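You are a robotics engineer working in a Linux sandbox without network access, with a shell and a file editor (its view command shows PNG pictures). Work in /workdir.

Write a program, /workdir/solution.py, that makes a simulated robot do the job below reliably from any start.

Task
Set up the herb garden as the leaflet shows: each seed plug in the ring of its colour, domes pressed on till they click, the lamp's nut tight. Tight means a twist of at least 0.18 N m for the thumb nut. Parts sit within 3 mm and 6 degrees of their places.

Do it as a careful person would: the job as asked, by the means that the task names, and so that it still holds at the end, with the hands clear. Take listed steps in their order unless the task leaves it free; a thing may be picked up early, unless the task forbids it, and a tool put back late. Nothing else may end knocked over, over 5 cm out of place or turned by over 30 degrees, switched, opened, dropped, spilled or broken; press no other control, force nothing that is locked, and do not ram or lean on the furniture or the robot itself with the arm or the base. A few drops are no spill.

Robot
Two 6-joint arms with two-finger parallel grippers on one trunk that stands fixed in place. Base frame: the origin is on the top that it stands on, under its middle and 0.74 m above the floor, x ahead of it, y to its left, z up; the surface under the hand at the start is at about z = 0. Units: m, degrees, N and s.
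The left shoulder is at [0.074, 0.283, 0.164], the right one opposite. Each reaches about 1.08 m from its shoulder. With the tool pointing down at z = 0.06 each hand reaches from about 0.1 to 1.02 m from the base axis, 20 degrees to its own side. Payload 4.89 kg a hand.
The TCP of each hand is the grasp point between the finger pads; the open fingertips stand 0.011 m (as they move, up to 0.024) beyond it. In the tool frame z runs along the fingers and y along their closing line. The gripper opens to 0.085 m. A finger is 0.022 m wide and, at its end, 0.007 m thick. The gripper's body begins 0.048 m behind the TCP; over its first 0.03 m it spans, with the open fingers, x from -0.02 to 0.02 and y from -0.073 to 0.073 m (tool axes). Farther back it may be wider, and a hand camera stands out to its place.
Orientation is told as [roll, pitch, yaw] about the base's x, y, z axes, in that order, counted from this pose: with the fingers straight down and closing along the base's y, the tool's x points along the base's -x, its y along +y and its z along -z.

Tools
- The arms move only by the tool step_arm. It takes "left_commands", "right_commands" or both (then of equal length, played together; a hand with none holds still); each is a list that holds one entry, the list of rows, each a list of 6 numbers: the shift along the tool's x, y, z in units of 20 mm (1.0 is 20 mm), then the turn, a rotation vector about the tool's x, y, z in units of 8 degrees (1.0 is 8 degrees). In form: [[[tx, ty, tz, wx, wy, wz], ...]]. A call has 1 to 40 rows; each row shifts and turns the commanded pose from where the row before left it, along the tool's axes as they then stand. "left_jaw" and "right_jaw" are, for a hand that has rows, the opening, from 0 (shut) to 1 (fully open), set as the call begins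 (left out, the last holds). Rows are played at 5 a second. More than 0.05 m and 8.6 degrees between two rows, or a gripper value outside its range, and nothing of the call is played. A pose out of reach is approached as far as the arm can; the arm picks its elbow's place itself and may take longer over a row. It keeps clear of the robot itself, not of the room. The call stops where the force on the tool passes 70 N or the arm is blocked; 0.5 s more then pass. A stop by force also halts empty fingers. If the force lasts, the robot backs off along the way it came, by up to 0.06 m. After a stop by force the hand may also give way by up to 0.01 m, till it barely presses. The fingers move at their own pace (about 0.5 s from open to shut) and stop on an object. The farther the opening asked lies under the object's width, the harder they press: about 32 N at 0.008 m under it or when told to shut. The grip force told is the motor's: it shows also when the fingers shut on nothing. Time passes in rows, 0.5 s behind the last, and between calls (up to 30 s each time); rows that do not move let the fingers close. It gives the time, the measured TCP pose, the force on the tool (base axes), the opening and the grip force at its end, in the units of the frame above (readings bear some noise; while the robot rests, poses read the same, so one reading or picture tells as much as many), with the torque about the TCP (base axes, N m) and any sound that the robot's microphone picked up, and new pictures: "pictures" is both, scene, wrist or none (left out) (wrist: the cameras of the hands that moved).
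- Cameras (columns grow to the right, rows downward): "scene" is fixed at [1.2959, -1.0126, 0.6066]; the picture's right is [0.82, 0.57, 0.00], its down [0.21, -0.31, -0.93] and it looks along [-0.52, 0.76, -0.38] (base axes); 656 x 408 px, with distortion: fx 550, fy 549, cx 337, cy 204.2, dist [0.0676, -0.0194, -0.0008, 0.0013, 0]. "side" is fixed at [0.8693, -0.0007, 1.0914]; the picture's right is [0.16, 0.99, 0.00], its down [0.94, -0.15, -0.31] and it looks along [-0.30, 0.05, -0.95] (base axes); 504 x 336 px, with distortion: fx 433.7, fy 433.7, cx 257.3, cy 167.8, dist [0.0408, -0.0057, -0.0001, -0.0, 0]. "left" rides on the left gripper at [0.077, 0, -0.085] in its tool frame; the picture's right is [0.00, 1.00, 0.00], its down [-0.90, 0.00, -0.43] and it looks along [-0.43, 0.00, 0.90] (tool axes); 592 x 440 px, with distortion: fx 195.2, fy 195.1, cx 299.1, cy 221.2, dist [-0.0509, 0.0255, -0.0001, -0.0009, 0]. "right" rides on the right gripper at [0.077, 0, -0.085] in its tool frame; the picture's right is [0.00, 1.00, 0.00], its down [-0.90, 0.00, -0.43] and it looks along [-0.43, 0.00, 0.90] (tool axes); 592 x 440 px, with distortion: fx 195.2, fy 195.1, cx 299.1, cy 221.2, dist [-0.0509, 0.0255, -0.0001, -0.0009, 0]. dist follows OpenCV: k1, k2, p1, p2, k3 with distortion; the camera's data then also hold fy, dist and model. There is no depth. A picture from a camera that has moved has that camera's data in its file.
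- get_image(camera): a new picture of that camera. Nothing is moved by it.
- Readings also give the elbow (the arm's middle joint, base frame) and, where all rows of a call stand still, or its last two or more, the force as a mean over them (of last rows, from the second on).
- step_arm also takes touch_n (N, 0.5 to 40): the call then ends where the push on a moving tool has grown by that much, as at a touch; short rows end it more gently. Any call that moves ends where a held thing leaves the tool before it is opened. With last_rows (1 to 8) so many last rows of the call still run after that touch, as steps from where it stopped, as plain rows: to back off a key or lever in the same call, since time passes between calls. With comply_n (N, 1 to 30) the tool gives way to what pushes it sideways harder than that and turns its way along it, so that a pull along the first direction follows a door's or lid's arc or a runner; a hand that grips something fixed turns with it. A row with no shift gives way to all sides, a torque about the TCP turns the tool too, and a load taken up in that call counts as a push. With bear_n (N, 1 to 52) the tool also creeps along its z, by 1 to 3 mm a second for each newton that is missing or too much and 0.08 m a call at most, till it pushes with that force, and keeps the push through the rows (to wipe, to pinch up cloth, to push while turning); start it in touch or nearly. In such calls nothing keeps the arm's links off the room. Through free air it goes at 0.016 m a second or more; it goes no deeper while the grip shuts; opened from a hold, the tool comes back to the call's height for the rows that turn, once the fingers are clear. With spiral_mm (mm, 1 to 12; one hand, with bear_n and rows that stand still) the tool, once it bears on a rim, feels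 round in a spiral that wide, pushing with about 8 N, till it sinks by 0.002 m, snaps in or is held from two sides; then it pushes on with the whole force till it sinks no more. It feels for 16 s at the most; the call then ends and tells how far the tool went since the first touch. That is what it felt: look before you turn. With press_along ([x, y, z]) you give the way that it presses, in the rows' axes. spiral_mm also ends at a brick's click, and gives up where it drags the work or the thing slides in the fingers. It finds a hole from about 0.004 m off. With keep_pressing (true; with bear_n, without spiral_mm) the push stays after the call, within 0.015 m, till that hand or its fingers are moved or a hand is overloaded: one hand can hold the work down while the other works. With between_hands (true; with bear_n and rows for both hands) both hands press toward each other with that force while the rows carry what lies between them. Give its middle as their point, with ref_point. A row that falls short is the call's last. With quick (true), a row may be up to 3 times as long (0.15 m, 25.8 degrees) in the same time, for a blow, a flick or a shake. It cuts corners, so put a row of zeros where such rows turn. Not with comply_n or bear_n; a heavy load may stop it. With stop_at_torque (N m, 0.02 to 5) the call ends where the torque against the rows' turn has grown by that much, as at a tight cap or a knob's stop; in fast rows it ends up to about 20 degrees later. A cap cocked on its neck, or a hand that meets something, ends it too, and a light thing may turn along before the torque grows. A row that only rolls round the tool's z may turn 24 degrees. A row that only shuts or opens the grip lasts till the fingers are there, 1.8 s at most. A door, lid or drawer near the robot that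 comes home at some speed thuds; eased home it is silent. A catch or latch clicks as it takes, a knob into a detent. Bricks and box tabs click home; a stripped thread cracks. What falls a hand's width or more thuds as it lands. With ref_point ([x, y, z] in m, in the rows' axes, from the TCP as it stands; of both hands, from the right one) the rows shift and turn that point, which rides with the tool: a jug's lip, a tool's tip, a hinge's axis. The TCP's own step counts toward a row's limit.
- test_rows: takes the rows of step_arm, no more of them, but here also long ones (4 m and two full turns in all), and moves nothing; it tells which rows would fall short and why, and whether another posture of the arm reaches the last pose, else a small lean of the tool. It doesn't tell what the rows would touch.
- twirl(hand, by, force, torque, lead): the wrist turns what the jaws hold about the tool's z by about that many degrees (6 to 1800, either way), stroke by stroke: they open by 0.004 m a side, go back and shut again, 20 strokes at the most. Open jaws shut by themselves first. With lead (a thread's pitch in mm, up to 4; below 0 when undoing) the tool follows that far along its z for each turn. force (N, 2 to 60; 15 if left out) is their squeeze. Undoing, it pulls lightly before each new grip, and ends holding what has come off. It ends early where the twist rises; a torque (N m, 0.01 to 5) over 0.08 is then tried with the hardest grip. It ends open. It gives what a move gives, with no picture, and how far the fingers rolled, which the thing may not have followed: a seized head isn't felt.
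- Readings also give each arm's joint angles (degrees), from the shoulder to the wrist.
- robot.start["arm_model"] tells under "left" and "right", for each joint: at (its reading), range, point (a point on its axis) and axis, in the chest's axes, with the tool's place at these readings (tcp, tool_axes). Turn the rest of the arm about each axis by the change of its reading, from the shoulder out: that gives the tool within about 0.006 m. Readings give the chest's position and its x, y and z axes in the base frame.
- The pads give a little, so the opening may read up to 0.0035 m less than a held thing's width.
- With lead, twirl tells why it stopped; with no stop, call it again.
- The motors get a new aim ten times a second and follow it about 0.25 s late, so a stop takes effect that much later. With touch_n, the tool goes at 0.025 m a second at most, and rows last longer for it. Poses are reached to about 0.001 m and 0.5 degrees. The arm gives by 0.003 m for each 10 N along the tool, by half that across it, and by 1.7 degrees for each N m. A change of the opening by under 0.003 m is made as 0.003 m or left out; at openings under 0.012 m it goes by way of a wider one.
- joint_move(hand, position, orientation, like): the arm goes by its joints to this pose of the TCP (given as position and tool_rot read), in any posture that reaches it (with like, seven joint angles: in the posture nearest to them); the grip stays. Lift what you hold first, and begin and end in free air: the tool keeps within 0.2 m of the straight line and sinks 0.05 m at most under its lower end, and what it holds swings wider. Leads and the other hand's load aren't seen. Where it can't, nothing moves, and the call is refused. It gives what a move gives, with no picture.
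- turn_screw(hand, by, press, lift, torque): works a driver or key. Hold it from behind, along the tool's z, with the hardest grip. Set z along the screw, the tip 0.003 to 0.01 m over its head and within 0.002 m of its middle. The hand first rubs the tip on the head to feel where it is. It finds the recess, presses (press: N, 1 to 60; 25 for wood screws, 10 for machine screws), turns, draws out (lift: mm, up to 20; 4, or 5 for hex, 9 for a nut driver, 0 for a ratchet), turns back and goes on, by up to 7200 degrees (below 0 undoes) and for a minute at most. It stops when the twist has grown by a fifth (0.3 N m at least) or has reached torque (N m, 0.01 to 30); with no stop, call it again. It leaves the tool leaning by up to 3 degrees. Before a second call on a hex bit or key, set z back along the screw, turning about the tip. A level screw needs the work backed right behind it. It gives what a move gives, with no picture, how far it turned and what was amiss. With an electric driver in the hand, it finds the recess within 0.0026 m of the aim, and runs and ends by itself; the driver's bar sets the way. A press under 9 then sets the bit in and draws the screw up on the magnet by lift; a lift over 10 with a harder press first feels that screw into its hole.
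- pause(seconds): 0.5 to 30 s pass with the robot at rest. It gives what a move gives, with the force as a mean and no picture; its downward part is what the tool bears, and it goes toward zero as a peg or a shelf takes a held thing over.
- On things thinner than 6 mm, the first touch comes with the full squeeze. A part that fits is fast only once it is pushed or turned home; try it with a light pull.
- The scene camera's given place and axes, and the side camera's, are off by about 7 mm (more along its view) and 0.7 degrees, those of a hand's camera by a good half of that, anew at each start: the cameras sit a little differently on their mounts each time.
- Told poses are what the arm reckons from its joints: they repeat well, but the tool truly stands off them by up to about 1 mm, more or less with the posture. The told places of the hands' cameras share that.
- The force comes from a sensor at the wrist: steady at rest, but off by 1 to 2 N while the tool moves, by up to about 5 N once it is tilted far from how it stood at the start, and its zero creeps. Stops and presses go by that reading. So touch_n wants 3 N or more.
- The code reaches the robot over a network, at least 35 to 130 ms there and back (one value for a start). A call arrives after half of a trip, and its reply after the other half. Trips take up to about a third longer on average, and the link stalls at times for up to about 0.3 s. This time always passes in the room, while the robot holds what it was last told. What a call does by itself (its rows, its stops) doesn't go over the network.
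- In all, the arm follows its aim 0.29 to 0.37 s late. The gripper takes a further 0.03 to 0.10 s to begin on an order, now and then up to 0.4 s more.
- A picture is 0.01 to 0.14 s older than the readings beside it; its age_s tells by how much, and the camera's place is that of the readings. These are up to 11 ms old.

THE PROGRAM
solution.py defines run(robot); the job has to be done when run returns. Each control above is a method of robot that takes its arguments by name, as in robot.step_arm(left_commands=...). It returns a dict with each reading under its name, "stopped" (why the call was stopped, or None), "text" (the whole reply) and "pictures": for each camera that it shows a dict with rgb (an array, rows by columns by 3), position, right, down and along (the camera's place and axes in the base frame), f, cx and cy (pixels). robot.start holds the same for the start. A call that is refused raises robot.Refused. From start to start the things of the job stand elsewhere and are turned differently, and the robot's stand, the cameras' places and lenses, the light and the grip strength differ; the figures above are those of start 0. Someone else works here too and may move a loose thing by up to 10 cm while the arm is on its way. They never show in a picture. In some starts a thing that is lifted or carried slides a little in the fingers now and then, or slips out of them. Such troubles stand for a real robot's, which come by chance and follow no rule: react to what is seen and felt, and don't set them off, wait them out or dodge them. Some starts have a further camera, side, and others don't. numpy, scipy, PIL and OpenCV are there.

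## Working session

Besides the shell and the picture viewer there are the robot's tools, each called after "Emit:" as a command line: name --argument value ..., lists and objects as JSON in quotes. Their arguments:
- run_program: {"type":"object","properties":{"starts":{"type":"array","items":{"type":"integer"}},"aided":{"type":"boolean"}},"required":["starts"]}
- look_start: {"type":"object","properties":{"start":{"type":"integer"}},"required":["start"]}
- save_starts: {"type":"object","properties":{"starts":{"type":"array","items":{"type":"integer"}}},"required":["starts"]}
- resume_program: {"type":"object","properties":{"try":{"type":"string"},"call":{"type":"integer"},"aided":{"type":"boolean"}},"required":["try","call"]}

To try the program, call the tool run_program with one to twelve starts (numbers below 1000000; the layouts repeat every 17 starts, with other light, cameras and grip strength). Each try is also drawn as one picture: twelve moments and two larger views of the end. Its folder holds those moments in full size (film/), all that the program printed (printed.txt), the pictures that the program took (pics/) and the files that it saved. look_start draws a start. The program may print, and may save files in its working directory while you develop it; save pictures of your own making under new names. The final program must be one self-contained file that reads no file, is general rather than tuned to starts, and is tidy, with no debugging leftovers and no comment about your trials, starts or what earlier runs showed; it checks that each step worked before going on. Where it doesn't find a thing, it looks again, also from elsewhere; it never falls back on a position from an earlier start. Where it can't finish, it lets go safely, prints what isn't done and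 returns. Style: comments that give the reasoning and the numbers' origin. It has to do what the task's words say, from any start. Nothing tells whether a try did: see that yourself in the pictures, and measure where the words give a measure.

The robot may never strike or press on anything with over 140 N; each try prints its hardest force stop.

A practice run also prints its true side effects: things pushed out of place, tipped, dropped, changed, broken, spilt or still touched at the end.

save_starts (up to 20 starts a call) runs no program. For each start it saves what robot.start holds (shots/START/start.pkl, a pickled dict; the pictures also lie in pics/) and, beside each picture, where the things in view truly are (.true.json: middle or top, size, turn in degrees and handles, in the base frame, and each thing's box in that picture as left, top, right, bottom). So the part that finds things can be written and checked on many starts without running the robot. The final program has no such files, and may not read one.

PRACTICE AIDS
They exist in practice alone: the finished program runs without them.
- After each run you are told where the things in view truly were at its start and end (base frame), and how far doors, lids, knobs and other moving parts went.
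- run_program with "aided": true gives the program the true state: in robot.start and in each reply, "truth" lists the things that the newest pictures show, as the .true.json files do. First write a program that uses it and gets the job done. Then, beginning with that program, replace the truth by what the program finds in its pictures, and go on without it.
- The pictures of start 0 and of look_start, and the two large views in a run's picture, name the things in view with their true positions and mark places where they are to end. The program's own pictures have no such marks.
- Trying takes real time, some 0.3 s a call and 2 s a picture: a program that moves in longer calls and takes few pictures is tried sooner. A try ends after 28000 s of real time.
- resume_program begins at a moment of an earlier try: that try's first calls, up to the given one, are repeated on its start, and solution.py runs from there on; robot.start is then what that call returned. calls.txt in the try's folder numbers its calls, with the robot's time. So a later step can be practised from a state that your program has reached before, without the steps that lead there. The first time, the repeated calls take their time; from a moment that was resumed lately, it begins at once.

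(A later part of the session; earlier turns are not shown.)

Emit:
run_program --starts '[6,7,8,9,10,11,14,15,16,19,20,29]' --aided true

```text
start 6: the program ran to its end; ended at 920 s after 323 calls; force stops 0; side effects: none; picture: runs/014_start6/film.png
truly, at the start (base frame, m): herb tank middle [0.518, -0.066, 0.038], turned -152.0 degrees; planting deck middle [0.45, -0.376, 0.016], turned 90.0 degrees; net basket middle [0.548, -0.466, 0.035], turned 90.0 degrees; basil seed plug middle [0.612, 0.289, 0.04], turned 90.0 degrees; net basket middle [0.547, -0.376, 0.035], turned 90.0 degrees; chive seed plug middle [0.612, 0.154, 0.04], turned 90.0 degrees; net basket middle [0.547, -0.286, 0.035], turned 90.0 degrees; catnip seed plug middle [0.612, 0.221, 0.04], turned 90.0 degrees; lamp post middle [0.542, 0.255, 0.022], turned 180.0 degrees; grow lamp middle [0.442, 0.254, 0.019], turned 90.0 degrees; clear dome middle [0.624, -0.465, 0.023], turned 90.0 degrees; clear dome middle [0.623, -0.376, 0.023], turned 90.0 degrees; clear dome middle [0.623, -0.286, 0.023], turned 90.0 degrees; thumb nut middle [0.612, 0.354, 0.013], turned 90.0 degrees; herb garden tray middle [0.52, 0.254, 0.009], turned 90.0 degrees; herb garden tray middle [0.525, -0.376, 0.008], turned 90.0 degrees
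truly, at the end (base frame, m): herb tank middle [0.518, -0.066, 0.038], turned -152.0 degrees; planting deck middle [0.513, -0.056, 0.079], turned -152.0 degrees; net basket middle [0.516, -0.061, 0.074], turned 132.0 degrees; basil seed plug middle [0.588, -0.023, 0.083], turned 56.0 degrees; net basket middle [0.587, -0.023, 0.074], turned 133.0 degrees; chive seed plug middle [0.517, -0.061, 0.083], turned 73.0 degrees; net basket middle [0.445, -0.098, 0.074], turned 128.0 degrees; catnip seed plug middle [0.446, -0.098, 0.083], turned 54.0 degrees; lamp post middle [0.542, -0.114, 0.139], turned 28.0 degrees; grow lamp middle [0.527, -0.086, 0.228], turned -153.0 degrees; clear dome middle [0.587, -0.023, 0.116], turned 131.0 degrees; clear dome middle [0.516, -0.061, 0.116], turned 133.0 degrees; clear dome middle [0.445, -0.098, 0.116], turned 102.0 degrees; thumb nut middle [0.541, -0.114, 0.246], turned -2.0 degrees; herb garden tray middle [0.525, -0.376, 0.008], turned 90.0 degrees; green shorts middle [0.286, -0.662, 0.036], its own corners (two of the hem, then the upper outer ends) [[0.246, -0.71, 0.005], [0.356, -0.691, 0.005], [0.373, -0.713, 0.03], [0.243, -0.753, 0.009]], the middle of its top edge [0.371, -0.67, 0.049], 19% lying open
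[323] The herb garden is set up.
[323] calls 323 cpu 100 wall 1292
[323] steps ended at [66, 83, 100, 117, 138, 155, 172, 194, 213, 233, 254, 272, 309]

start 7: the program ran to its end; ended at 974 s after 372 calls; force stops 0; side effects: none; picture: runs/014_start7/film.png
truly, at the start (base frame, m): herb tank middle [0.548, -0.097, 0.038], turned 16.0 degrees; planting deck middle [0.44, -0.395, 0.016], turned 85.0 degrees; net basket middle [0.529, -0.492, 0.035], turned 85.0 degrees; basil seed plug middle [0.618, 0.212, 0.04], turned 84.0 degrees; net basket middle [0.536, -0.402, 0.035], turned 85.0 degrees; chive seed plug middle [0.604, 0.077, 0.04], turned 84.0 degrees; net basket middle [0.544, -0.313, 0.035], turned 85.0 degrees; catnip seed plug middle [0.611, 0.144, 0.04], turned 84.0 degrees; lamp post middle [0.545, 0.185, 0.022], turned 174.0 degrees; grow lamp middle [0.445, 0.195, 0.019], turned 84.0 degrees; clear dome middle [0.605, -0.498, 0.023], turned 85.0 degrees; clear dome middle [0.612, -0.409, 0.023], turned 85.0 degrees; clear dome middle [0.619, -0.319, 0.023], turned 85.0 degrees; thumb nut middle [0.625, 0.276, 0.013], turned 84.0 degrees; herb garden tray middle [0.515, -0.401, 0.008], turned 85.0 degrees; herb garden tray middle [0.523, 0.186, 0.009], turned 84.0 degrees
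truly, at the end (base frame, m): herb tank middle [0.548, -0.097, 0.038], turned 16.0 degrees; planting deck middle [0.551, -0.107, 0.079], turned 16.0 degrees; net basket middle [0.549, -0.101, 0.074], turned 131.0 degrees; basil seed plug middle [0.473, -0.122, 0.083], turned 56.0 degrees; net basket middle [0.473, -0.122, 0.074], turned 116.0 degrees; chive seed plug middle [0.549, -0.101, 0.083], turned 70.0 degrees; net basket middle [0.627, -0.079, 0.074], turned 118.0 degrees; catnip seed plug middle [0.627, -0.079, 0.083], turned 73.0 degrees; lamp post middle [0.533, -0.045, 0.139], turned 16.0 degrees; grow lamp middle [0.542, -0.076, 0.228], turned 15.0 degrees; clear dome middle [0.549, -0.101, 0.116], turned 125.0 degrees; clear dome middle [0.473, -0.122, 0.116], turned 116.0 degrees; clear dome middle [0.627, -0.079, 0.116], turned 102.0 degrees; thumb nut middle [0.534, -0.046, 0.246], turned 40.0 degrees; herb garden tray middle [0.515, -0.401, 0.008], turned 85.0 degrees
[372] The herb garden is set up.
[372] calls 372 cpu 97 wall 1407
[372] steps ended at [65, 82, 99, 117, 136, 155, 172, 196, 215, 236, 316, 334, 358]

start 8: the program ran to its end; ended at 1260 s after 495 calls; force stops 0; side effects: none; picture: runs/014_start8/film.png
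truly, at the start (base frame, m): herb tank middle [0.549, -0.111, 0.038], turned -172.0 degrees; planting deck middle [0.451, -0.407, 0.016], turned 84.0 degrees; net basket middle [0.539, -0.505, 0.035], turned 84.0 degrees; basil seed plug middle [0.628, 0.237, 0.04], turned 94.0 degrees; net basket middle [0.548, -0.416, 0.035], turned 84.0 degrees; chive seed plug middle [0.637, 0.102, 0.04], turned 94.0 degrees; net basket middle [0.557, -0.327, 0.035], turned 84.0 degrees; catnip seed plug middle [0.633, 0.169, 0.04], turned 94.0 degrees; lamp post middle [0.561, 0.198, 0.022], turned -176.0 degrees; grow lamp middle [0.46, 0.191, 0.019], turned 94.0 degrees; clear dome middle [0.615, -0.512, 0.023], turned 84.0 degrees; clear dome middle [0.624, -0.423, 0.023], turned 84.0 degrees; clear dome middle [0.632, -0.334, 0.023], turned 84.0 degrees; thumb nut middle [0.624, 0.302, 0.013], turned 94.0 degrees; herb garden tray middle [0.526, -0.414, 0.008], turned 84.0 degrees; herb garden tray middle [0.539, 0.196, 0.009], turned 94.0 degrees
truly, at the end (base frame, m): herb tank middle [0.549, -0.11, 0.038], turned -172.0 degrees; planting deck middle [0.548, -0.098, 0.079], turned -172.0 degrees; net basket middle [0.55, -0.104, 0.074], turned 132.0 degrees; basil seed plug middle [0.63, -0.093, 0.083], turned 57.0 degrees; net basket middle [0.629, -0.093, 0.074], turned 121.0 degrees; chive seed plug middle [0.549, -0.104, 0.083], turned 88.0 degrees; net basket middle [0.471, -0.115, 0.074], turned 111.0 degrees; catnip seed plug middle [0.471, -0.115, 0.083], turned 64.0 degrees; lamp post middle [0.556, -0.163, 0.139], turned 8.0 degrees; grow lamp middle [0.552, -0.131, 0.228], turned -173.0 degrees; clear dome middle [0.471, -0.115, 0.116], turned 132.0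 degrees; clear dome middle [0.629, -0.093, 0.116], turned 108.0 degrees; clear dome middle [0.55, -0.104, 0.116], turned 104.0 degrees; thumb nut middle [0.556, -0.162, 0.246], turned 23.0 degrees; herb garden tray middle [0.526, -0.414, 0.008], turned 84.0 degrees
[309] The thumb nut has to be tried again: the nut is not to be felt.
[366] The thumb nut has to be tried again: no nut was found.
[424] The thumb nut has to be tried again: no nut was found.
[482] The thumb nut has to be tried again: no nut was found.
[482] Gave up: the thumb nut could not be fitted.
[495] Not done: thumb nut.
[495] calls 495 cpu 124 wall 1543
[495] steps ended at [70, 88, 105, 123, 143, 161, 179, 200, 220, 241, 262, 279]

start 9: the program ran to its end; ended at 1384 s after 589 calls; force stops 0; side effects: none; picture: runs/014_start9/film.png
truly, at the start (base frame, m): herb tank middle [0.506, -0.037, 0.038], turned 158.0 degrees; planting deck middle [0.45, -0.315, 0.016], turned 87.0 degrees; net basket middle [0.543, -0.409, 0.035], turned 87.0 degrees; basil seed plug middle [0.621, 0.304, 0.04], turned 84.0 degrees; net basket middle [0.547, -0.32, 0.035], turned 87.0 degrees; chive seed plug middle [0.606, 0.17, 0.04], turned 84.0 degrees; net basket middle [0.551, -0.23, 0.035], turned 87.0 degrees; catnip seed plug middle [0.613, 0.237, 0.04], turned 84.0 degrees; lamp post middle [0.547, 0.277, 0.022], turned 174.0 degrees; grow lamp middle [0.447, 0.288, 0.019], turned 84.0 degrees; clear dome middle [0.619, -0.413, 0.023], turned 87.0 degrees; clear dome middle [0.623, -0.323, 0.023], turned 87.0 degrees; clear dome middle [0.627, -0.234, 0.023], turned 87.0 degrees; thumb nut middle [0.628, 0.369, 0.013], turned 84.0 degrees; herb garden tray middle [0.525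, 0.279, 0.009], turned 84.0 degrees; herb garden tray middle [0.525, -0.319, 0.008], turned 87.0 degrees
truly, at the end (base frame, m): herb tank middle [0.505, -0.036, 0.038], turned 157.0 degrees; planting deck middle [0.509, -0.026, 0.079], turned 157.0 degrees; net basket middle [0.581, -0.062, 0.074], turned 107.0 degrees; basil seed plug middle [0.581, -0.061, 0.083], turned 47.0 degrees; net basket middle [0.507, -0.031, 0.074], turned 99.0 degrees; chive seed plug middle [0.508, -0.031, 0.083], turned 64.0 degrees; net basket middle [0.433, -0.001, 0.074], turned 115.0 degrees; catnip seed plug middle [0.432, 0.0, 0.083], turned 45.0 degrees; lamp post middle [0.484, -0.086, 0.139], turned 157.0 degrees; grow lamp middle [0.497, -0.056, 0.228], turned 156.0 degrees; clear dome middle [0.581, -0.062, 0.116], turned 127.0 degrees; clear dome middle [0.507, -0.031, 0.116], turned 124.0 degrees; clear dome middle [0.433, -0.001, 0.116], turned 125.0 degrees; thumb nut middle [0.484, -0.085, 0.246], turned 11.0 degrees; green shorts middle [0.286, -0.612, 0.036], its own corners (two of the hem, then the upper outer ends) [[0.246, -0.66, 0.005], [0.356, -0.641, 0.005], [0.373, -0.663, 0.03], [0.243, -0.703, 0.009]], the middle of its top edge [0.371, -0.62, 0.049], 19% lying open; clothes basket middle [0.295, -0.61, 0.043], turned 90.0 degrees
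[163] The orange basket has to be tried again: the basket does not go in.
[173] The orange basket has to be tried again: the basket was not where it had been seen.
[376] The post has to be tried again: the post does not go in.
[445] The post has to be tried again: the post does not go in.
[457] The post has to be tried again: the post is not in the fingers.
[589] The herb garden is set up.
[589] calls 589 cpu 158 wall 1941
[589] steps ended at [65, 82, 100, 190, 210, 229, 247, 268, 288, 308, 530, 549, 574]

start 10: the program ran to its end; ended at 469 s after 169 calls; force stops 0; side effects: none; picture: runs/014_start10/film.png
truly, at the start (base frame, m): herb tank middle [0.544, -0.144, 0.038], turned -12.0 degrees; planting deck middle [0.441, -0.403, 0.016], turned 85.0 degrees; net basket middle [0.53, -0.501, 0.035], turned 85.0 degrees; basil seed plug middle [0.626, 0.238, 0.04], turned 87.0 degrees; net basket middle [0.537, -0.411, 0.035], turned 85.0 degrees; chive seed plug middle [0.619, 0.104, 0.04], turned 87.0 degrees; net basket middle [0.545, -0.322, 0.035], turned 85.0 degrees; catnip seed plug middle [0.622, 0.171, 0.04], turned 87.0 degrees; lamp post middle [0.554, 0.208, 0.022], turned 177.0 degrees; grow lamp middle [0.454, 0.212, 0.019], turned 87.0 degrees; clear dome middle [0.606, -0.507, 0.023], turned 85.0 degrees; clear dome middle [0.613, -0.417, 0.023], turned 85.0 degrees; clear dome middle [0.62, -0.328, 0.023], turned 85.0 degrees; thumb nut middle [0.629, 0.303, 0.013], turned 87.0 degrees; herb garden tray middle [0.516, -0.409, 0.008], turned 85.0 degrees; herb garden tray middle [0.532, 0.208, 0.009], turned 87.0 degrees
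truly, at the end (base frame, m): herb tank middle [0.544, -0.144, 0.038], turned -12.0 degrees; planting deck middle [0.441, -0.403, 0.016], turned 85.0 degrees; net basket middle [0.53, -0.501, 0.035], turned 85.0 degrees; basil seed plug middle [0.626, 0.238, 0.04], turned 87.0 degrees; net basket middle [0.537, -0.411, 0.035], turned 85.0 degrees; chive seed plug middle [0.619, 0.104, 0.04], turned 87.0 degrees; net basket middle [0.545, -0.322, 0.035], turned 85.0 degrees; catnip seed plug middle [0.622, 0.171, 0.04], turned 87.0 degrees; lamp post middle [0.554, 0.208, 0.022], turned 177.0 degrees; grow lamp middle [0.454, 0.212, 0.019], turned 87.0 degrees; clear dome middle [0.606, -0.507, 0.023], turned 85.0 degrees; clear dome middle [0.613, -0.417, 0.023], turned 85.0 degrees; clear dome middle [0.62, -0.328, 0.023], turned 85.0 degrees; thumb nut middle [0.629, 0.303, 0.013], turned 87.0 degrees; herb garden leaflet middle [0.199, -0.097, 0.133], turned 97.0 degrees; herb garden tray middle [0.516, -0.409, 0.008], turned 85.0 degrees
[14] Looking again: the left arm finds no free way.
[14] Looking again: the right arm finds no free way.
[25] Looking again: the left arm finds no free way.
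[39] Looking again: the left arm finds no free way.
[50] Looking again: the left arm finds no free way.
[64] Looking again: the left arm finds no free way.
[78] Looking again: the left arm finds no free way.
[92] Looking again: the left arm finds no free way.
[106] Looking again: the left arm finds no free way.
[109] Looking again: the right arm finds no free way.
[120] Looking again: the left arm finds no free way.
[134] Looking again: the left arm finds no free way.
[148] Looking again: the left arm finds no free way.
[162] Looking again: the left arm finds no free way.
[164] Looking again: the right arm can't get there.
[166] Looking again: the right arm can't get there.
[168] Gave up: the tank was not found.
[169] Not done: deck, green basket, purple basket, orange basket, green plug, purple plug, orange plug, green dome, purple dome, orange dome, post, lamp, thumb nut.
[169] calls 169 cpu 23 wall 411
[169] steps ended at []

start 11: the program ran to its end; ended at 1287 s after 509 calls; force stops 0; side effects: none; picture: runs/014_start11/film.png
truly, at the start (base frame, m): herb tank middle [0.53, -0.132, 0.038], turned -154.0 degrees; planting deck middle [0.442, -0.414, 0.016], turned 88.0 degrees; net basket middle [0.535, -0.507, 0.035], turned 88.0 degrees; basil seed plug middle [0.606, 0.276, 0.04], turned 98.0 degrees; net basket middle [0.539, -0.417, 0.035], turned 88.0 degrees; chive seed plug middle [0.626, 0.142, 0.04], turned 98.0 degrees; net basket middle [0.542, -0.328, 0.035], turned 88.0 degrees; catnip seed plug middle [0.616, 0.209, 0.04], turned 98.0 degrees; lamp post middle [0.542, 0.231, 0.022], turned -172.0 degrees; grow lamp middle [0.443, 0.216, 0.019], turned 98.0 degrees; clear dome middle [0.611, -0.51, 0.023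], turned 88.0 degrees; clear dome middle [0.614, -0.42, 0.023], turned 88.0 degrees; clear dome middle [0.618, -0.331, 0.023], turned 88.0 degrees; thumb nut middle [0.597, 0.34, 0.013], turned 98.0 degrees; herb garden tray middle [0.52, 0.228, 0.009], turned 98.0 degrees; herb garden tray middle [0.517, -0.417, 0.008], turned 88.0 degrees
truly, at the end (base frame, m): herb tank middle [0.53, -0.131, 0.038], turned -154.0 degrees; planting deck middle [0.526, -0.121, 0.079], turned -154.0 degrees; net basket middle [0.457, -0.162, 0.074], turned 125.0 degrees; basil seed plug middle [0.601, -0.091, 0.083], turned 68.0 degrees; net basket middle [0.601, -0.091, 0.074], turned 123.0 degrees; chive seed plug middle [0.53, -0.126, 0.083], turned 78.0 degrees; net basket middle [0.529, -0.127, 0.074], turned 114.0 degrees; catnip seed plug middle [0.458, -0.162, 0.083], turned 73.0 degrees; lamp post middle [0.554, -0.18, 0.139], turned 26.0 degrees; grow lamp middle [0.539, -0.151, 0.228], turned -155.0 degrees; clear dome middle [0.529, -0.127, 0.116], turned 128.0 degrees; clear dome middle [0.601, -0.091, 0.116], turned 112.0 degrees; clear dome middle [0.457, -0.162, 0.116], turned 90.0 degrees; thumb nut middle [0.553, -0.179, 0.246], turned 26.0 degrees; herb garden tray middle [0.517, -0.417, 0.008], turned 88.0 degrees; herb garden leaflet middle [0.202, -0.072, 0.133], turned 101.0 degrees
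[329] The thumb nut has to be tried again: the nut is not to be felt.
[384] The thumb nut has to be tried again: no nut was found.
[440] The thumb nut has to be tried again: no nut was found.
[496] The thumb nut has to be tried again: no nut was found.
[496] Gave up: the thumb nut could not be fitted.
[509] Not done: thumb nut.
[509] calls 509 cpu 129 wall 1625
[509] steps ended at [68, 85, 102, 119, 139, 158, 176, 196, 215, 235, 278, 295]

start 14: the program ran to its end; ended at 942 s after 347 calls; force stops 0; side effects: none; picture: runs/014_start14/film.png
truly, at the start (base frame, m): herb tank middle [0.546, -0.012, 0.038], turned -47.0 degrees; planting deck middle [0.449, -0.319, 0.016], turned 89.0 degrees; net basket middle [0.545, -0.41, 0.035], turned 89.0 degrees; basil seed plug middle [0.607, 0.33, 0.04], turned 90.0 degrees; net basket middle [0.546, -0.32, 0.035], turned 89.0 degrees; chive seed plug middle [0.607, 0.195, 0.04], turned 90.0 degrees; net basket middle [0.547, -0.231, 0.035], turned 89.0 degrees; catnip seed plug middle [0.607, 0.262, 0.04], turned 90.0 degrees; lamp post middle [0.537, 0.296, 0.022], turned -180.0 degrees; grow lamp middle [0.436, 0.295, 0.019], turned 90.0 degrees; clear dome middle [0.621, -0.411, 0.023], turned 89.0 degrees; clear dome middle [0.622, -0.321, 0.023], turned 89.0 degrees; clear dome middle [0.623, -0.232, 0.023], turned 89.0 degrees; thumb nut middle [0.607, 0.395, 0.013], turned 90.0 degrees; herb garden tray middle [0.515, 0.295, 0.009], turned 90.0 degrees; herb garden tray middle [0.524, -0.32, 0.008], turned 89.0 degrees
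truly, at the end (base frame, m): herb tank middle [0.546, -0.012, 0.038], turned -47.0 degrees; planting deck middle [0.537, -0.019, 0.079], turned -46.0 degrees; net basket middle [0.486, 0.044, 0.074], turned 133.0 degrees; basil seed plug middle [0.486, 0.044, 0.083], turned 58.0 degrees; net basket middle [0.542, -0.015, 0.074], turned 130.0 degrees; chive seed plug middle [0.541, -0.015, 0.083], turned 71.0 degrees; net basket middle [0.597, -0.072, 0.074], turned 119.0 degrees; catnip seed plug middle [0.596, -0.073, 0.083], turned 66.0 degrees; lamp post middle [0.585, 0.025, 0.139], turned -47.0 degrees; grow lamp middle [0.561, 0.004, 0.228], turned -48.0 degrees; clear dome middle [0.486, 0.044, 0.116], turned 133.0 degrees; clear dome middle [0.542, -0.015, 0.116], turned 116.0 degrees; clear dome middle [0.597, -0.072, 0.116], turned 93.0 degrees; thumb nut middle [0.584, 0.025, 0.246], turned 35.0 degrees; herb garden tray middle [0.524, -0.32, 0.008], turned 89.0 degrees; herb garden tray middle [0.515, 0.295, 0.009], turned 90.0 degrees
[347] The herb garden is set up.
[347] calls 347 cpu 105 wall 1316
[347] steps ended at [80, 97, 114, 131, 154, 174, 192, 215, 236, 259, 285, 304, 333]

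start 15: the program ran to its end; ended at 937 s after 327 calls; force stops 0; side effects: none; picture: runs/014_start15/film.png
truly, at the start (base frame, m): herb tank middle [0.521, -0.013, 0.038], turned 88.0 degrees; planting deck middle [0.451, -0.332, 0.016], turned 94.0 degrees; net basket middle [0.555, -0.414, 0.035], turned 94.0 degrees; basil seed plug middle [0.61, 0.361, 0.04], turned 87.0 degrees; net basket middle [0.548, -0.325, 0.035], turned 94.0 degrees; chive seed plug middle [0.603, 0.227, 0.04], turned 87.0 degrees; net basket middle [0.541, -0.235, 0.035], turned 94.0 degrees; catnip seed plug middle [0.607, 0.294, 0.04], turned 87.0 degrees; lamp post middle [0.539, 0.331, 0.022], turned 177.0 degrees; grow lamp middle [0.438, 0.336, 0.019], turned 87.0 degrees; clear dome middle [0.631, -0.408, 0.023], turned 94.0 degrees; clear dome middle [0.624, -0.319, 0.023], turned 94.0 degrees; clear dome middle [0.617, -0.229, 0.023], turned 94.0 degrees; thumb nut middle [0.614, 0.426, 0.013], turned 87.0 degrees; herb garden tray middle [0.526, -0.326, 0.008], turned 94.0 degrees; herb garden tray middle [0.517, 0.331, 0.009], turned 87.0 degrees
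truly, at the end (base frame, m): herb tank middle [0.521, -0.013, 0.038], turned 88.0 degrees; planting deck middle [0.532, -0.013, 0.079], turned 89.0 degrees; net basket middle [0.525, -0.093, 0.074], turned 121.0 degrees; basil seed plug middle [0.525, -0.093, 0.083], turned 38.0 degrees; net basket middle [0.527, -0.013, 0.074], turned 129.0 degrees; chive seed plug middle [0.527, -0.013, 0.083], turned 56.0 degrees; net basket middle [0.529, 0.067, 0.074], turned 123.0 degrees; catnip seed plug middle [0.529, 0.067, 0.083], turned 56.0 degrees; lamp post middle [0.467, -0.011, 0.139], turned -92.0 degrees; grow lamp middle [0.499, -0.011, 0.228], turned 87.0 degrees; clear dome middle [0.525, -0.093, 0.116], turned 134.0 degrees; clear dome middle [0.527, -0.013, 0.116], turned 132.0 degrees; clear dome middle [0.529, 0.067, 0.116], turned 120.0 degrees; thumb nut middle [0.468, -0.01, 0.246], turned 19.0 degrees; herb garden leaflet middle [0.228, -0.105, 0.133], turned 96.0 degrees; herb garden tray middle [0.526, -0.326, 0.008], turned 94.0 degrees
[327] The herb garden is set up.
[327] calls 327 cpu 99 wall 1331
[327] steps ended at [64, 84, 101, 119, 138, 157, 174, 199, 220, 240, 272, 290, 313]

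start 16: the program ran to its end; ended at 939 s after 330 calls; force stops 0; side effects: none; picture: runs/014_start16/film.png
truly, at the start (base frame, m): herb tank middle [0.524, -0.069, 0.038], turned 8.0 degrees; planting deck middle [0.432, -0.401, 0.016], turned 90.0 degrees; net basket middle [0.529, -0.491, 0.035], turned 90.0 degrees; basil seed plug middle [0.605, 0.271, 0.04], turned 88.0 degrees; net basket middle [0.529, -0.401, 0.035], turned 90.0 degrees; chive seed plug middle [0.6, 0.136, 0.04], turned 88.0 degrees; net basket middle [0.529, -0.311, 0.035], turned 90.0 degrees; catnip seed plug middle [0.603, 0.203, 0.04], turned 88.0 degrees; lamp post middle [0.534, 0.239, 0.022], turned 178.0 degrees; grow lamp middle [0.433, 0.242, 0.019], turned 88.0 degrees; clear dome middle [0.605, -0.491, 0.023], turned 90.0 degrees; clear dome middle [0.605, -0.401, 0.023], turned 90.0 degrees; clear dome middle [0.605, -0.311, 0.023], turned 90.0 degrees; thumb nut middle [0.607, 0.336, 0.013], turned 88.0 degrees; herb garden tray middle [0.512, 0.239, 0.009], turned 88.0 degrees; herb garden tray middle [0.507, -0.401, 0.008], turned 90.0 degrees
truly, at the end (base frame, m): herb tank middle [0.551, -0.126, 0.038], turned 9.0 degrees; planting deck middle [0.553, -0.137, 0.079], turned 9.0 degrees; net basket middle [0.553, -0.131, 0.074], turned 129.0 degrees; basil seed plug middle [0.474, -0.144, 0.083], turned 51.0 degrees; net basket middle [0.474, -0.144, 0.074], turned 128.0 degrees; chive seed plug middle [0.553, -0.131, 0.083], turned 68.0 degrees; net basket middle [0.632, -0.118, 0.074], turned 112.0 degrees; catnip seed plug middle [0.632, -0.118, 0.083], turned 68.0 degrees; lamp post middle [0.543, -0.073, 0.139], turned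 9.0 degrees; grow lamp middle [0.547, -0.105, 0.228], turned 8.0 degrees; clear dome middle [0.553, -0.131, 0.116], turned 126.0 degrees; clear dome middle [0.474, -0.144, 0.116], turned 113.0 degrees; clear dome middle [0.632, -0.118, 0.116], turned 112.0 degrees; thumb nut middle [0.543, -0.074, 0.246], turned 15.0 degrees; herb garden tray middle [0.507, -0.401, 0.008], turned 90.0 degrees; herb garden tray middle [0.512, 0.239, 0.009], turned 88.0 degrees
[9] Looking again: the tank is not where it was seen.
[330] The herb garden is set up.
[330] calls 330 cpu 97 wall 1330
[330] steps ended at [71, 88, 106, 124, 142, 159, 179, 201, 220, 241, 262, 279, 315]

start 19: the program ran to its end; ended at 849 s after 307 calls; force stops 0; side effects: none; picture: runs/014_start19/film.png
truly, at the start (base frame, m): herb tank middle [0.463, -0.093, 0.038], turned -33.0 degrees; planting deck middle [0.386, -0.408, 0.016], turned 89.0 degrees; net basket middle [0.481, -0.5, 0.035], turned 89.0 degrees; basil seed plug middle [0.568, 0.238, 0.04], turned 87.0 degrees; net basket middle [0.483, -0.41, 0.035], turned 89.0 degrees; chive seed plug middle [0.56, 0.103, 0.04], turned 87.0 degrees; net basket middle [0.485, -0.321, 0.035], turned 89.0 degrees; catnip seed plug middle [0.564, 0.17, 0.04], turned 87.0 degrees; lamp post middle [0.496, 0.207, 0.022], turned 177.0 degrees; grow lamp middle [0.396, 0.212, 0.019], turned 87.0 degrees; clear dome middle [0.557, -0.502, 0.023], turned 89.0 degrees; clear dome middle [0.559, -0.412, 0.023], turned 89.0 degrees; clear dome middle [0.561, -0.323, 0.023], turned 89.0 degrees; thumb nut middle [0.572, 0.303, 0.013], turned 87.0 degrees; herb garden tray middle [0.461, -0.41, 0.008], turned 89.0 degrees;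 herb garden tray middle [0.474, 0.208, 0.009], turned 87.0 degrees
truly, at the end (base frame, m): herb tank middle [0.463, -0.093, 0.038], turned -33.0 degrees; planting deck middle [0.457, -0.102, 0.079], turned -33.0 degrees; net basket middle [0.528, -0.14, 0.074], turned 133.0 degrees; basil seed plug middle [0.392, -0.053, 0.083], turned 56.0 degrees; net basket middle [0.46, -0.097, 0.074], turned 130.0 degrees; chive seed plug middle [0.46, -0.096, 0.083], turned 70.0 degrees; net basket middle [0.393, -0.053, 0.074], turned 117.0 degrees; catnip seed plug middle [0.528, -0.141, 0.083], turned 55.0 degrees; lamp post middle [0.492, -0.047, 0.139], turned -33.0 degrees; grow lamp middle [0.473, -0.074, 0.228], turned -34.0 degrees; clear dome middle [0.528, -0.14, 0.116], turned 132.0 degrees; clear dome middle [0.393, -0.053, 0.116], turned 139.0 degrees; clear dome middle [0.46, -0.097, 0.116], turned 120.0 degrees; thumb nut middle [0.491, -0.048, 0.246], turned 34.0 degrees; herb garden tray middle [0.461, -0.41, 0.008], turned 89.0 degrees; herb garden tray middle [0.474, 0.208, 0.009], turned 87.0 degrees
[307] The herb garden is set up.
[307] calls 307 cpu 94 wall 1213
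[307] steps ended at [52, 70, 87, 108, 126, 144, 165, 186, 207, 228, 264, 281, 306]

start 20: the program ran to its end; ended at 948 s after 343 calls; force stops 0; side effects: none; picture: runs/014_start20/film.png
truly, at the start (base frame, m): herb tank middle [0.512, -0.121, 0.038], turned 90.0 degrees; planting deck middle [0.435, -0.431, 0.016], turned 92.0 degrees; net basket middle [0.535, -0.517, 0.035], turned 92.0 degrees; basil seed plug middle [0.618, 0.244, 0.04], turned 89.0 degrees; net basket middle [0.532, -0.428, 0.035], turned 92.0 degrees; chive seed plug middle [0.615, 0.109, 0.04], turned 89.0 degrees; net basket middle [0.529, -0.338, 0.035], turned 92.0 degrees; catnip seed plug middle [0.616, 0.176, 0.04], turned 89.0 degrees; lamp post middle [0.547, 0.211, 0.022], turned 179.0 degrees; grow lamp middle [0.447, 0.212, 0.019], turned 89.0 degrees; clear dome middle [0.611, -0.515, 0.023], turned 92.0 degrees; clear dome middle [0.608, -0.425, 0.023], turned 92.0 degrees; clear dome middle [0.605, -0.336, 0.023], turned 92.0 degrees; thumb nut middle [0.619, 0.309, 0.013], turned 89.0 degrees; herb garden leaflet middle [0.221, -0.138, 0.133], turned 82.0 degrees; herb garden tray middle [0.51, -0.428, 0.008], turned 92.0 degrees
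truly, at the end (base frame, m): herb tank middle [0.514, -0.121, 0.038], turned 90.0 degrees; planting deck middle [0.525, -0.121, 0.079], turned 90.0 degrees; net basket middle [0.52, -0.04, 0.074], turned 153.0 degrees; basil seed plug middle [0.521, -0.202, 0.083], turned 44.0 degrees; net basket middle [0.52, -0.201, 0.074], turned 162.0 degrees; chive seed plug middle [0.52, -0.121, 0.083], turned 71.0 degrees; net basket middle [0.52, -0.121, 0.074], turned 104.0 degrees; catnip seed plug middle [0.52, -0.041, 0.083], turned 77.0 degrees; lamp post middle [0.46, -0.121, 0.139], turned 90.0 degrees; grow lamp middle [0.493, -0.121, 0.228], turned 89.0 degrees; clear dome middle [0.52, -0.04, 0.116], turned 148.0 degrees; clear dome middle [0.52, -0.201, 0.116], turned 117.0 degrees; clear dome middle [0.52, -0.121, 0.116], turned 107.0 degrees; thumb nut middle [0.461, -0.121, 0.246], turned 35.0 degrees; herb garden leaflet middle [0.221, -0.135, 0.133], turned 82.0 degrees; herb garden tray middle [0.51, -0.428, 0.008], turned 92.0 degrees
[343] The herb garden is set up.
[343] calls 343 cpu 103 wall 1322
[343] steps ended at [64, 81, 98, 115, 136, 153, 170, 191, 212, 231, 276, 295, 329]

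start 29: the program ran to its end; ended at 908 s after 339 calls; force stops 0; side effects: none; picture: runs/014_start29/film.png
truly, at the start (base frame, m): herb tank middle [0.482, -0.095, 0.038], turned 12.0 degrees; planting deck middle [0.391, -0.354, 0.016], turned 87.0 degrees; net basket middle [0.483, -0.448, 0.035], turned 87.0 degrees; basil seed plug middle [0.571, 0.278, 0.04], turned 96.0 degrees; net basket middle [0.488, -0.358, 0.035], turned 87.0 degrees; chive seed plug middle [0.586, 0.143, 0.04], turned 96.0 degrees; net basket middle [0.492, -0.269, 0.035], turned 87.0 degrees; catnip seed plug middle [0.579, 0.21, 0.04], turned 96.0 degrees; lamp post middle [0.505, 0.236, 0.022], turned -174.0 degrees; grow lamp middle [0.406, 0.225, 0.019], turned 96.0 degrees; clear dome middle [0.559, -0.452, 0.023], turned 87.0 degrees; clear dome middle [0.564, -0.362, 0.023], turned 87.0 degrees; clear dome middle [0.568, -0.273, 0.023], turned 87.0 degrees; thumb nut middle [0.565, 0.342, 0.013], turned 96.0 degrees; herb garden tray middle [0.484, 0.233, 0.009], turned 96.0 degrees; herb garden tray middle [0.466, -0.357, 0.008], turned 87.0 degrees
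truly, at the end (base frame, m): herb tank middle [0.482, -0.095, 0.038], turned 12.0 degrees; planting deck middle [0.485, -0.107, 0.079], turned 12.0 degrees; net basket middle [0.562, -0.084, 0.074], turned 80.0 degrees; basil seed plug middle [0.405, -0.117, 0.083], turned 56.0 degrees; net basket middle [0.405, -0.117, 0.074], turned 132.0 degrees; chive seed plug middle [0.484, -0.101, 0.083], turned 79.0 degrees; net basket middle [0.484, -0.101, 0.074], turned 108.0 degrees; catnip seed plug middle [0.562, -0.084, 0.083], turned 76.0 degrees; lamp post middle [0.472, -0.042, 0.139], turned 12.0 degrees; grow lamp middle [0.479, -0.074, 0.228], turned 11.0 degrees; clear dome middle [0.562, -0.084, 0.116], turned 82.0 degrees; clear dome middle [0.405, -0.117, 0.116], turned 113.0 degrees; clear dome middle [0.484, -0.101, 0.116], turned 113.0 degrees; thumb nut middle [0.473, -0.043, 0.246], turned 10.0 degrees; herb garden leaflet middle [0.161, -0.064, 0.133], turned 89.0 degrees; herb garden tray middle [0.466, -0.357, 0.008], turned 87.0 degrees
[27] Looking from elsewhere: the right arm can't get there.
[36] Looking from elsewhere: the right arm can't get there.
[58] The deck has to be tried again: the basket was not where it had been seen.
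[339] The herb garden is set up.
[339] calls 339 cpu 105 wall 1276
[339] steps ended at [76, 93, 113, 132, 150, 169, 187, 207, 228, 248, 267, 287, 324]
```

```bash
cd /workdir && ls && wc -l src/*.py && cat build.sh && ls runs | tail -30
```

```text
__pycache__
build.sh
dev
pics
runs
shots
solution.py
src
start0
tmp
  336 src/1_shapes.py
  401 src/2_vision.py
  187 src/3_arm.py
  125 src/4_plan.py
  557 src/5_task.py
 1606 total
#!/bin/bash
# usage: build.sh [final | extra dev lines]
cd /workdir; cat src/[0-9]_*.py > solution.py
if [ "$1" != final ]; then cat dev/tail.py >> solution.py; echo "$1" >> solution.py; fi
python3 -m py_compile solution.py && wc -l solution.py
010_start7
010_start8
010_start9
011_start1
011_start2
011_start4
011_start6
012_start12
012_start13
012_start3
013_start0
013_start1
013_start12
013_start13
013_start2
013_start3
013_start4
013_start5
014_start10
014_start11
014_start14
014_start15
014_start16
014_start19
014_start20
014_start29
014_start6
014_start7
014_start8
014_start9
```

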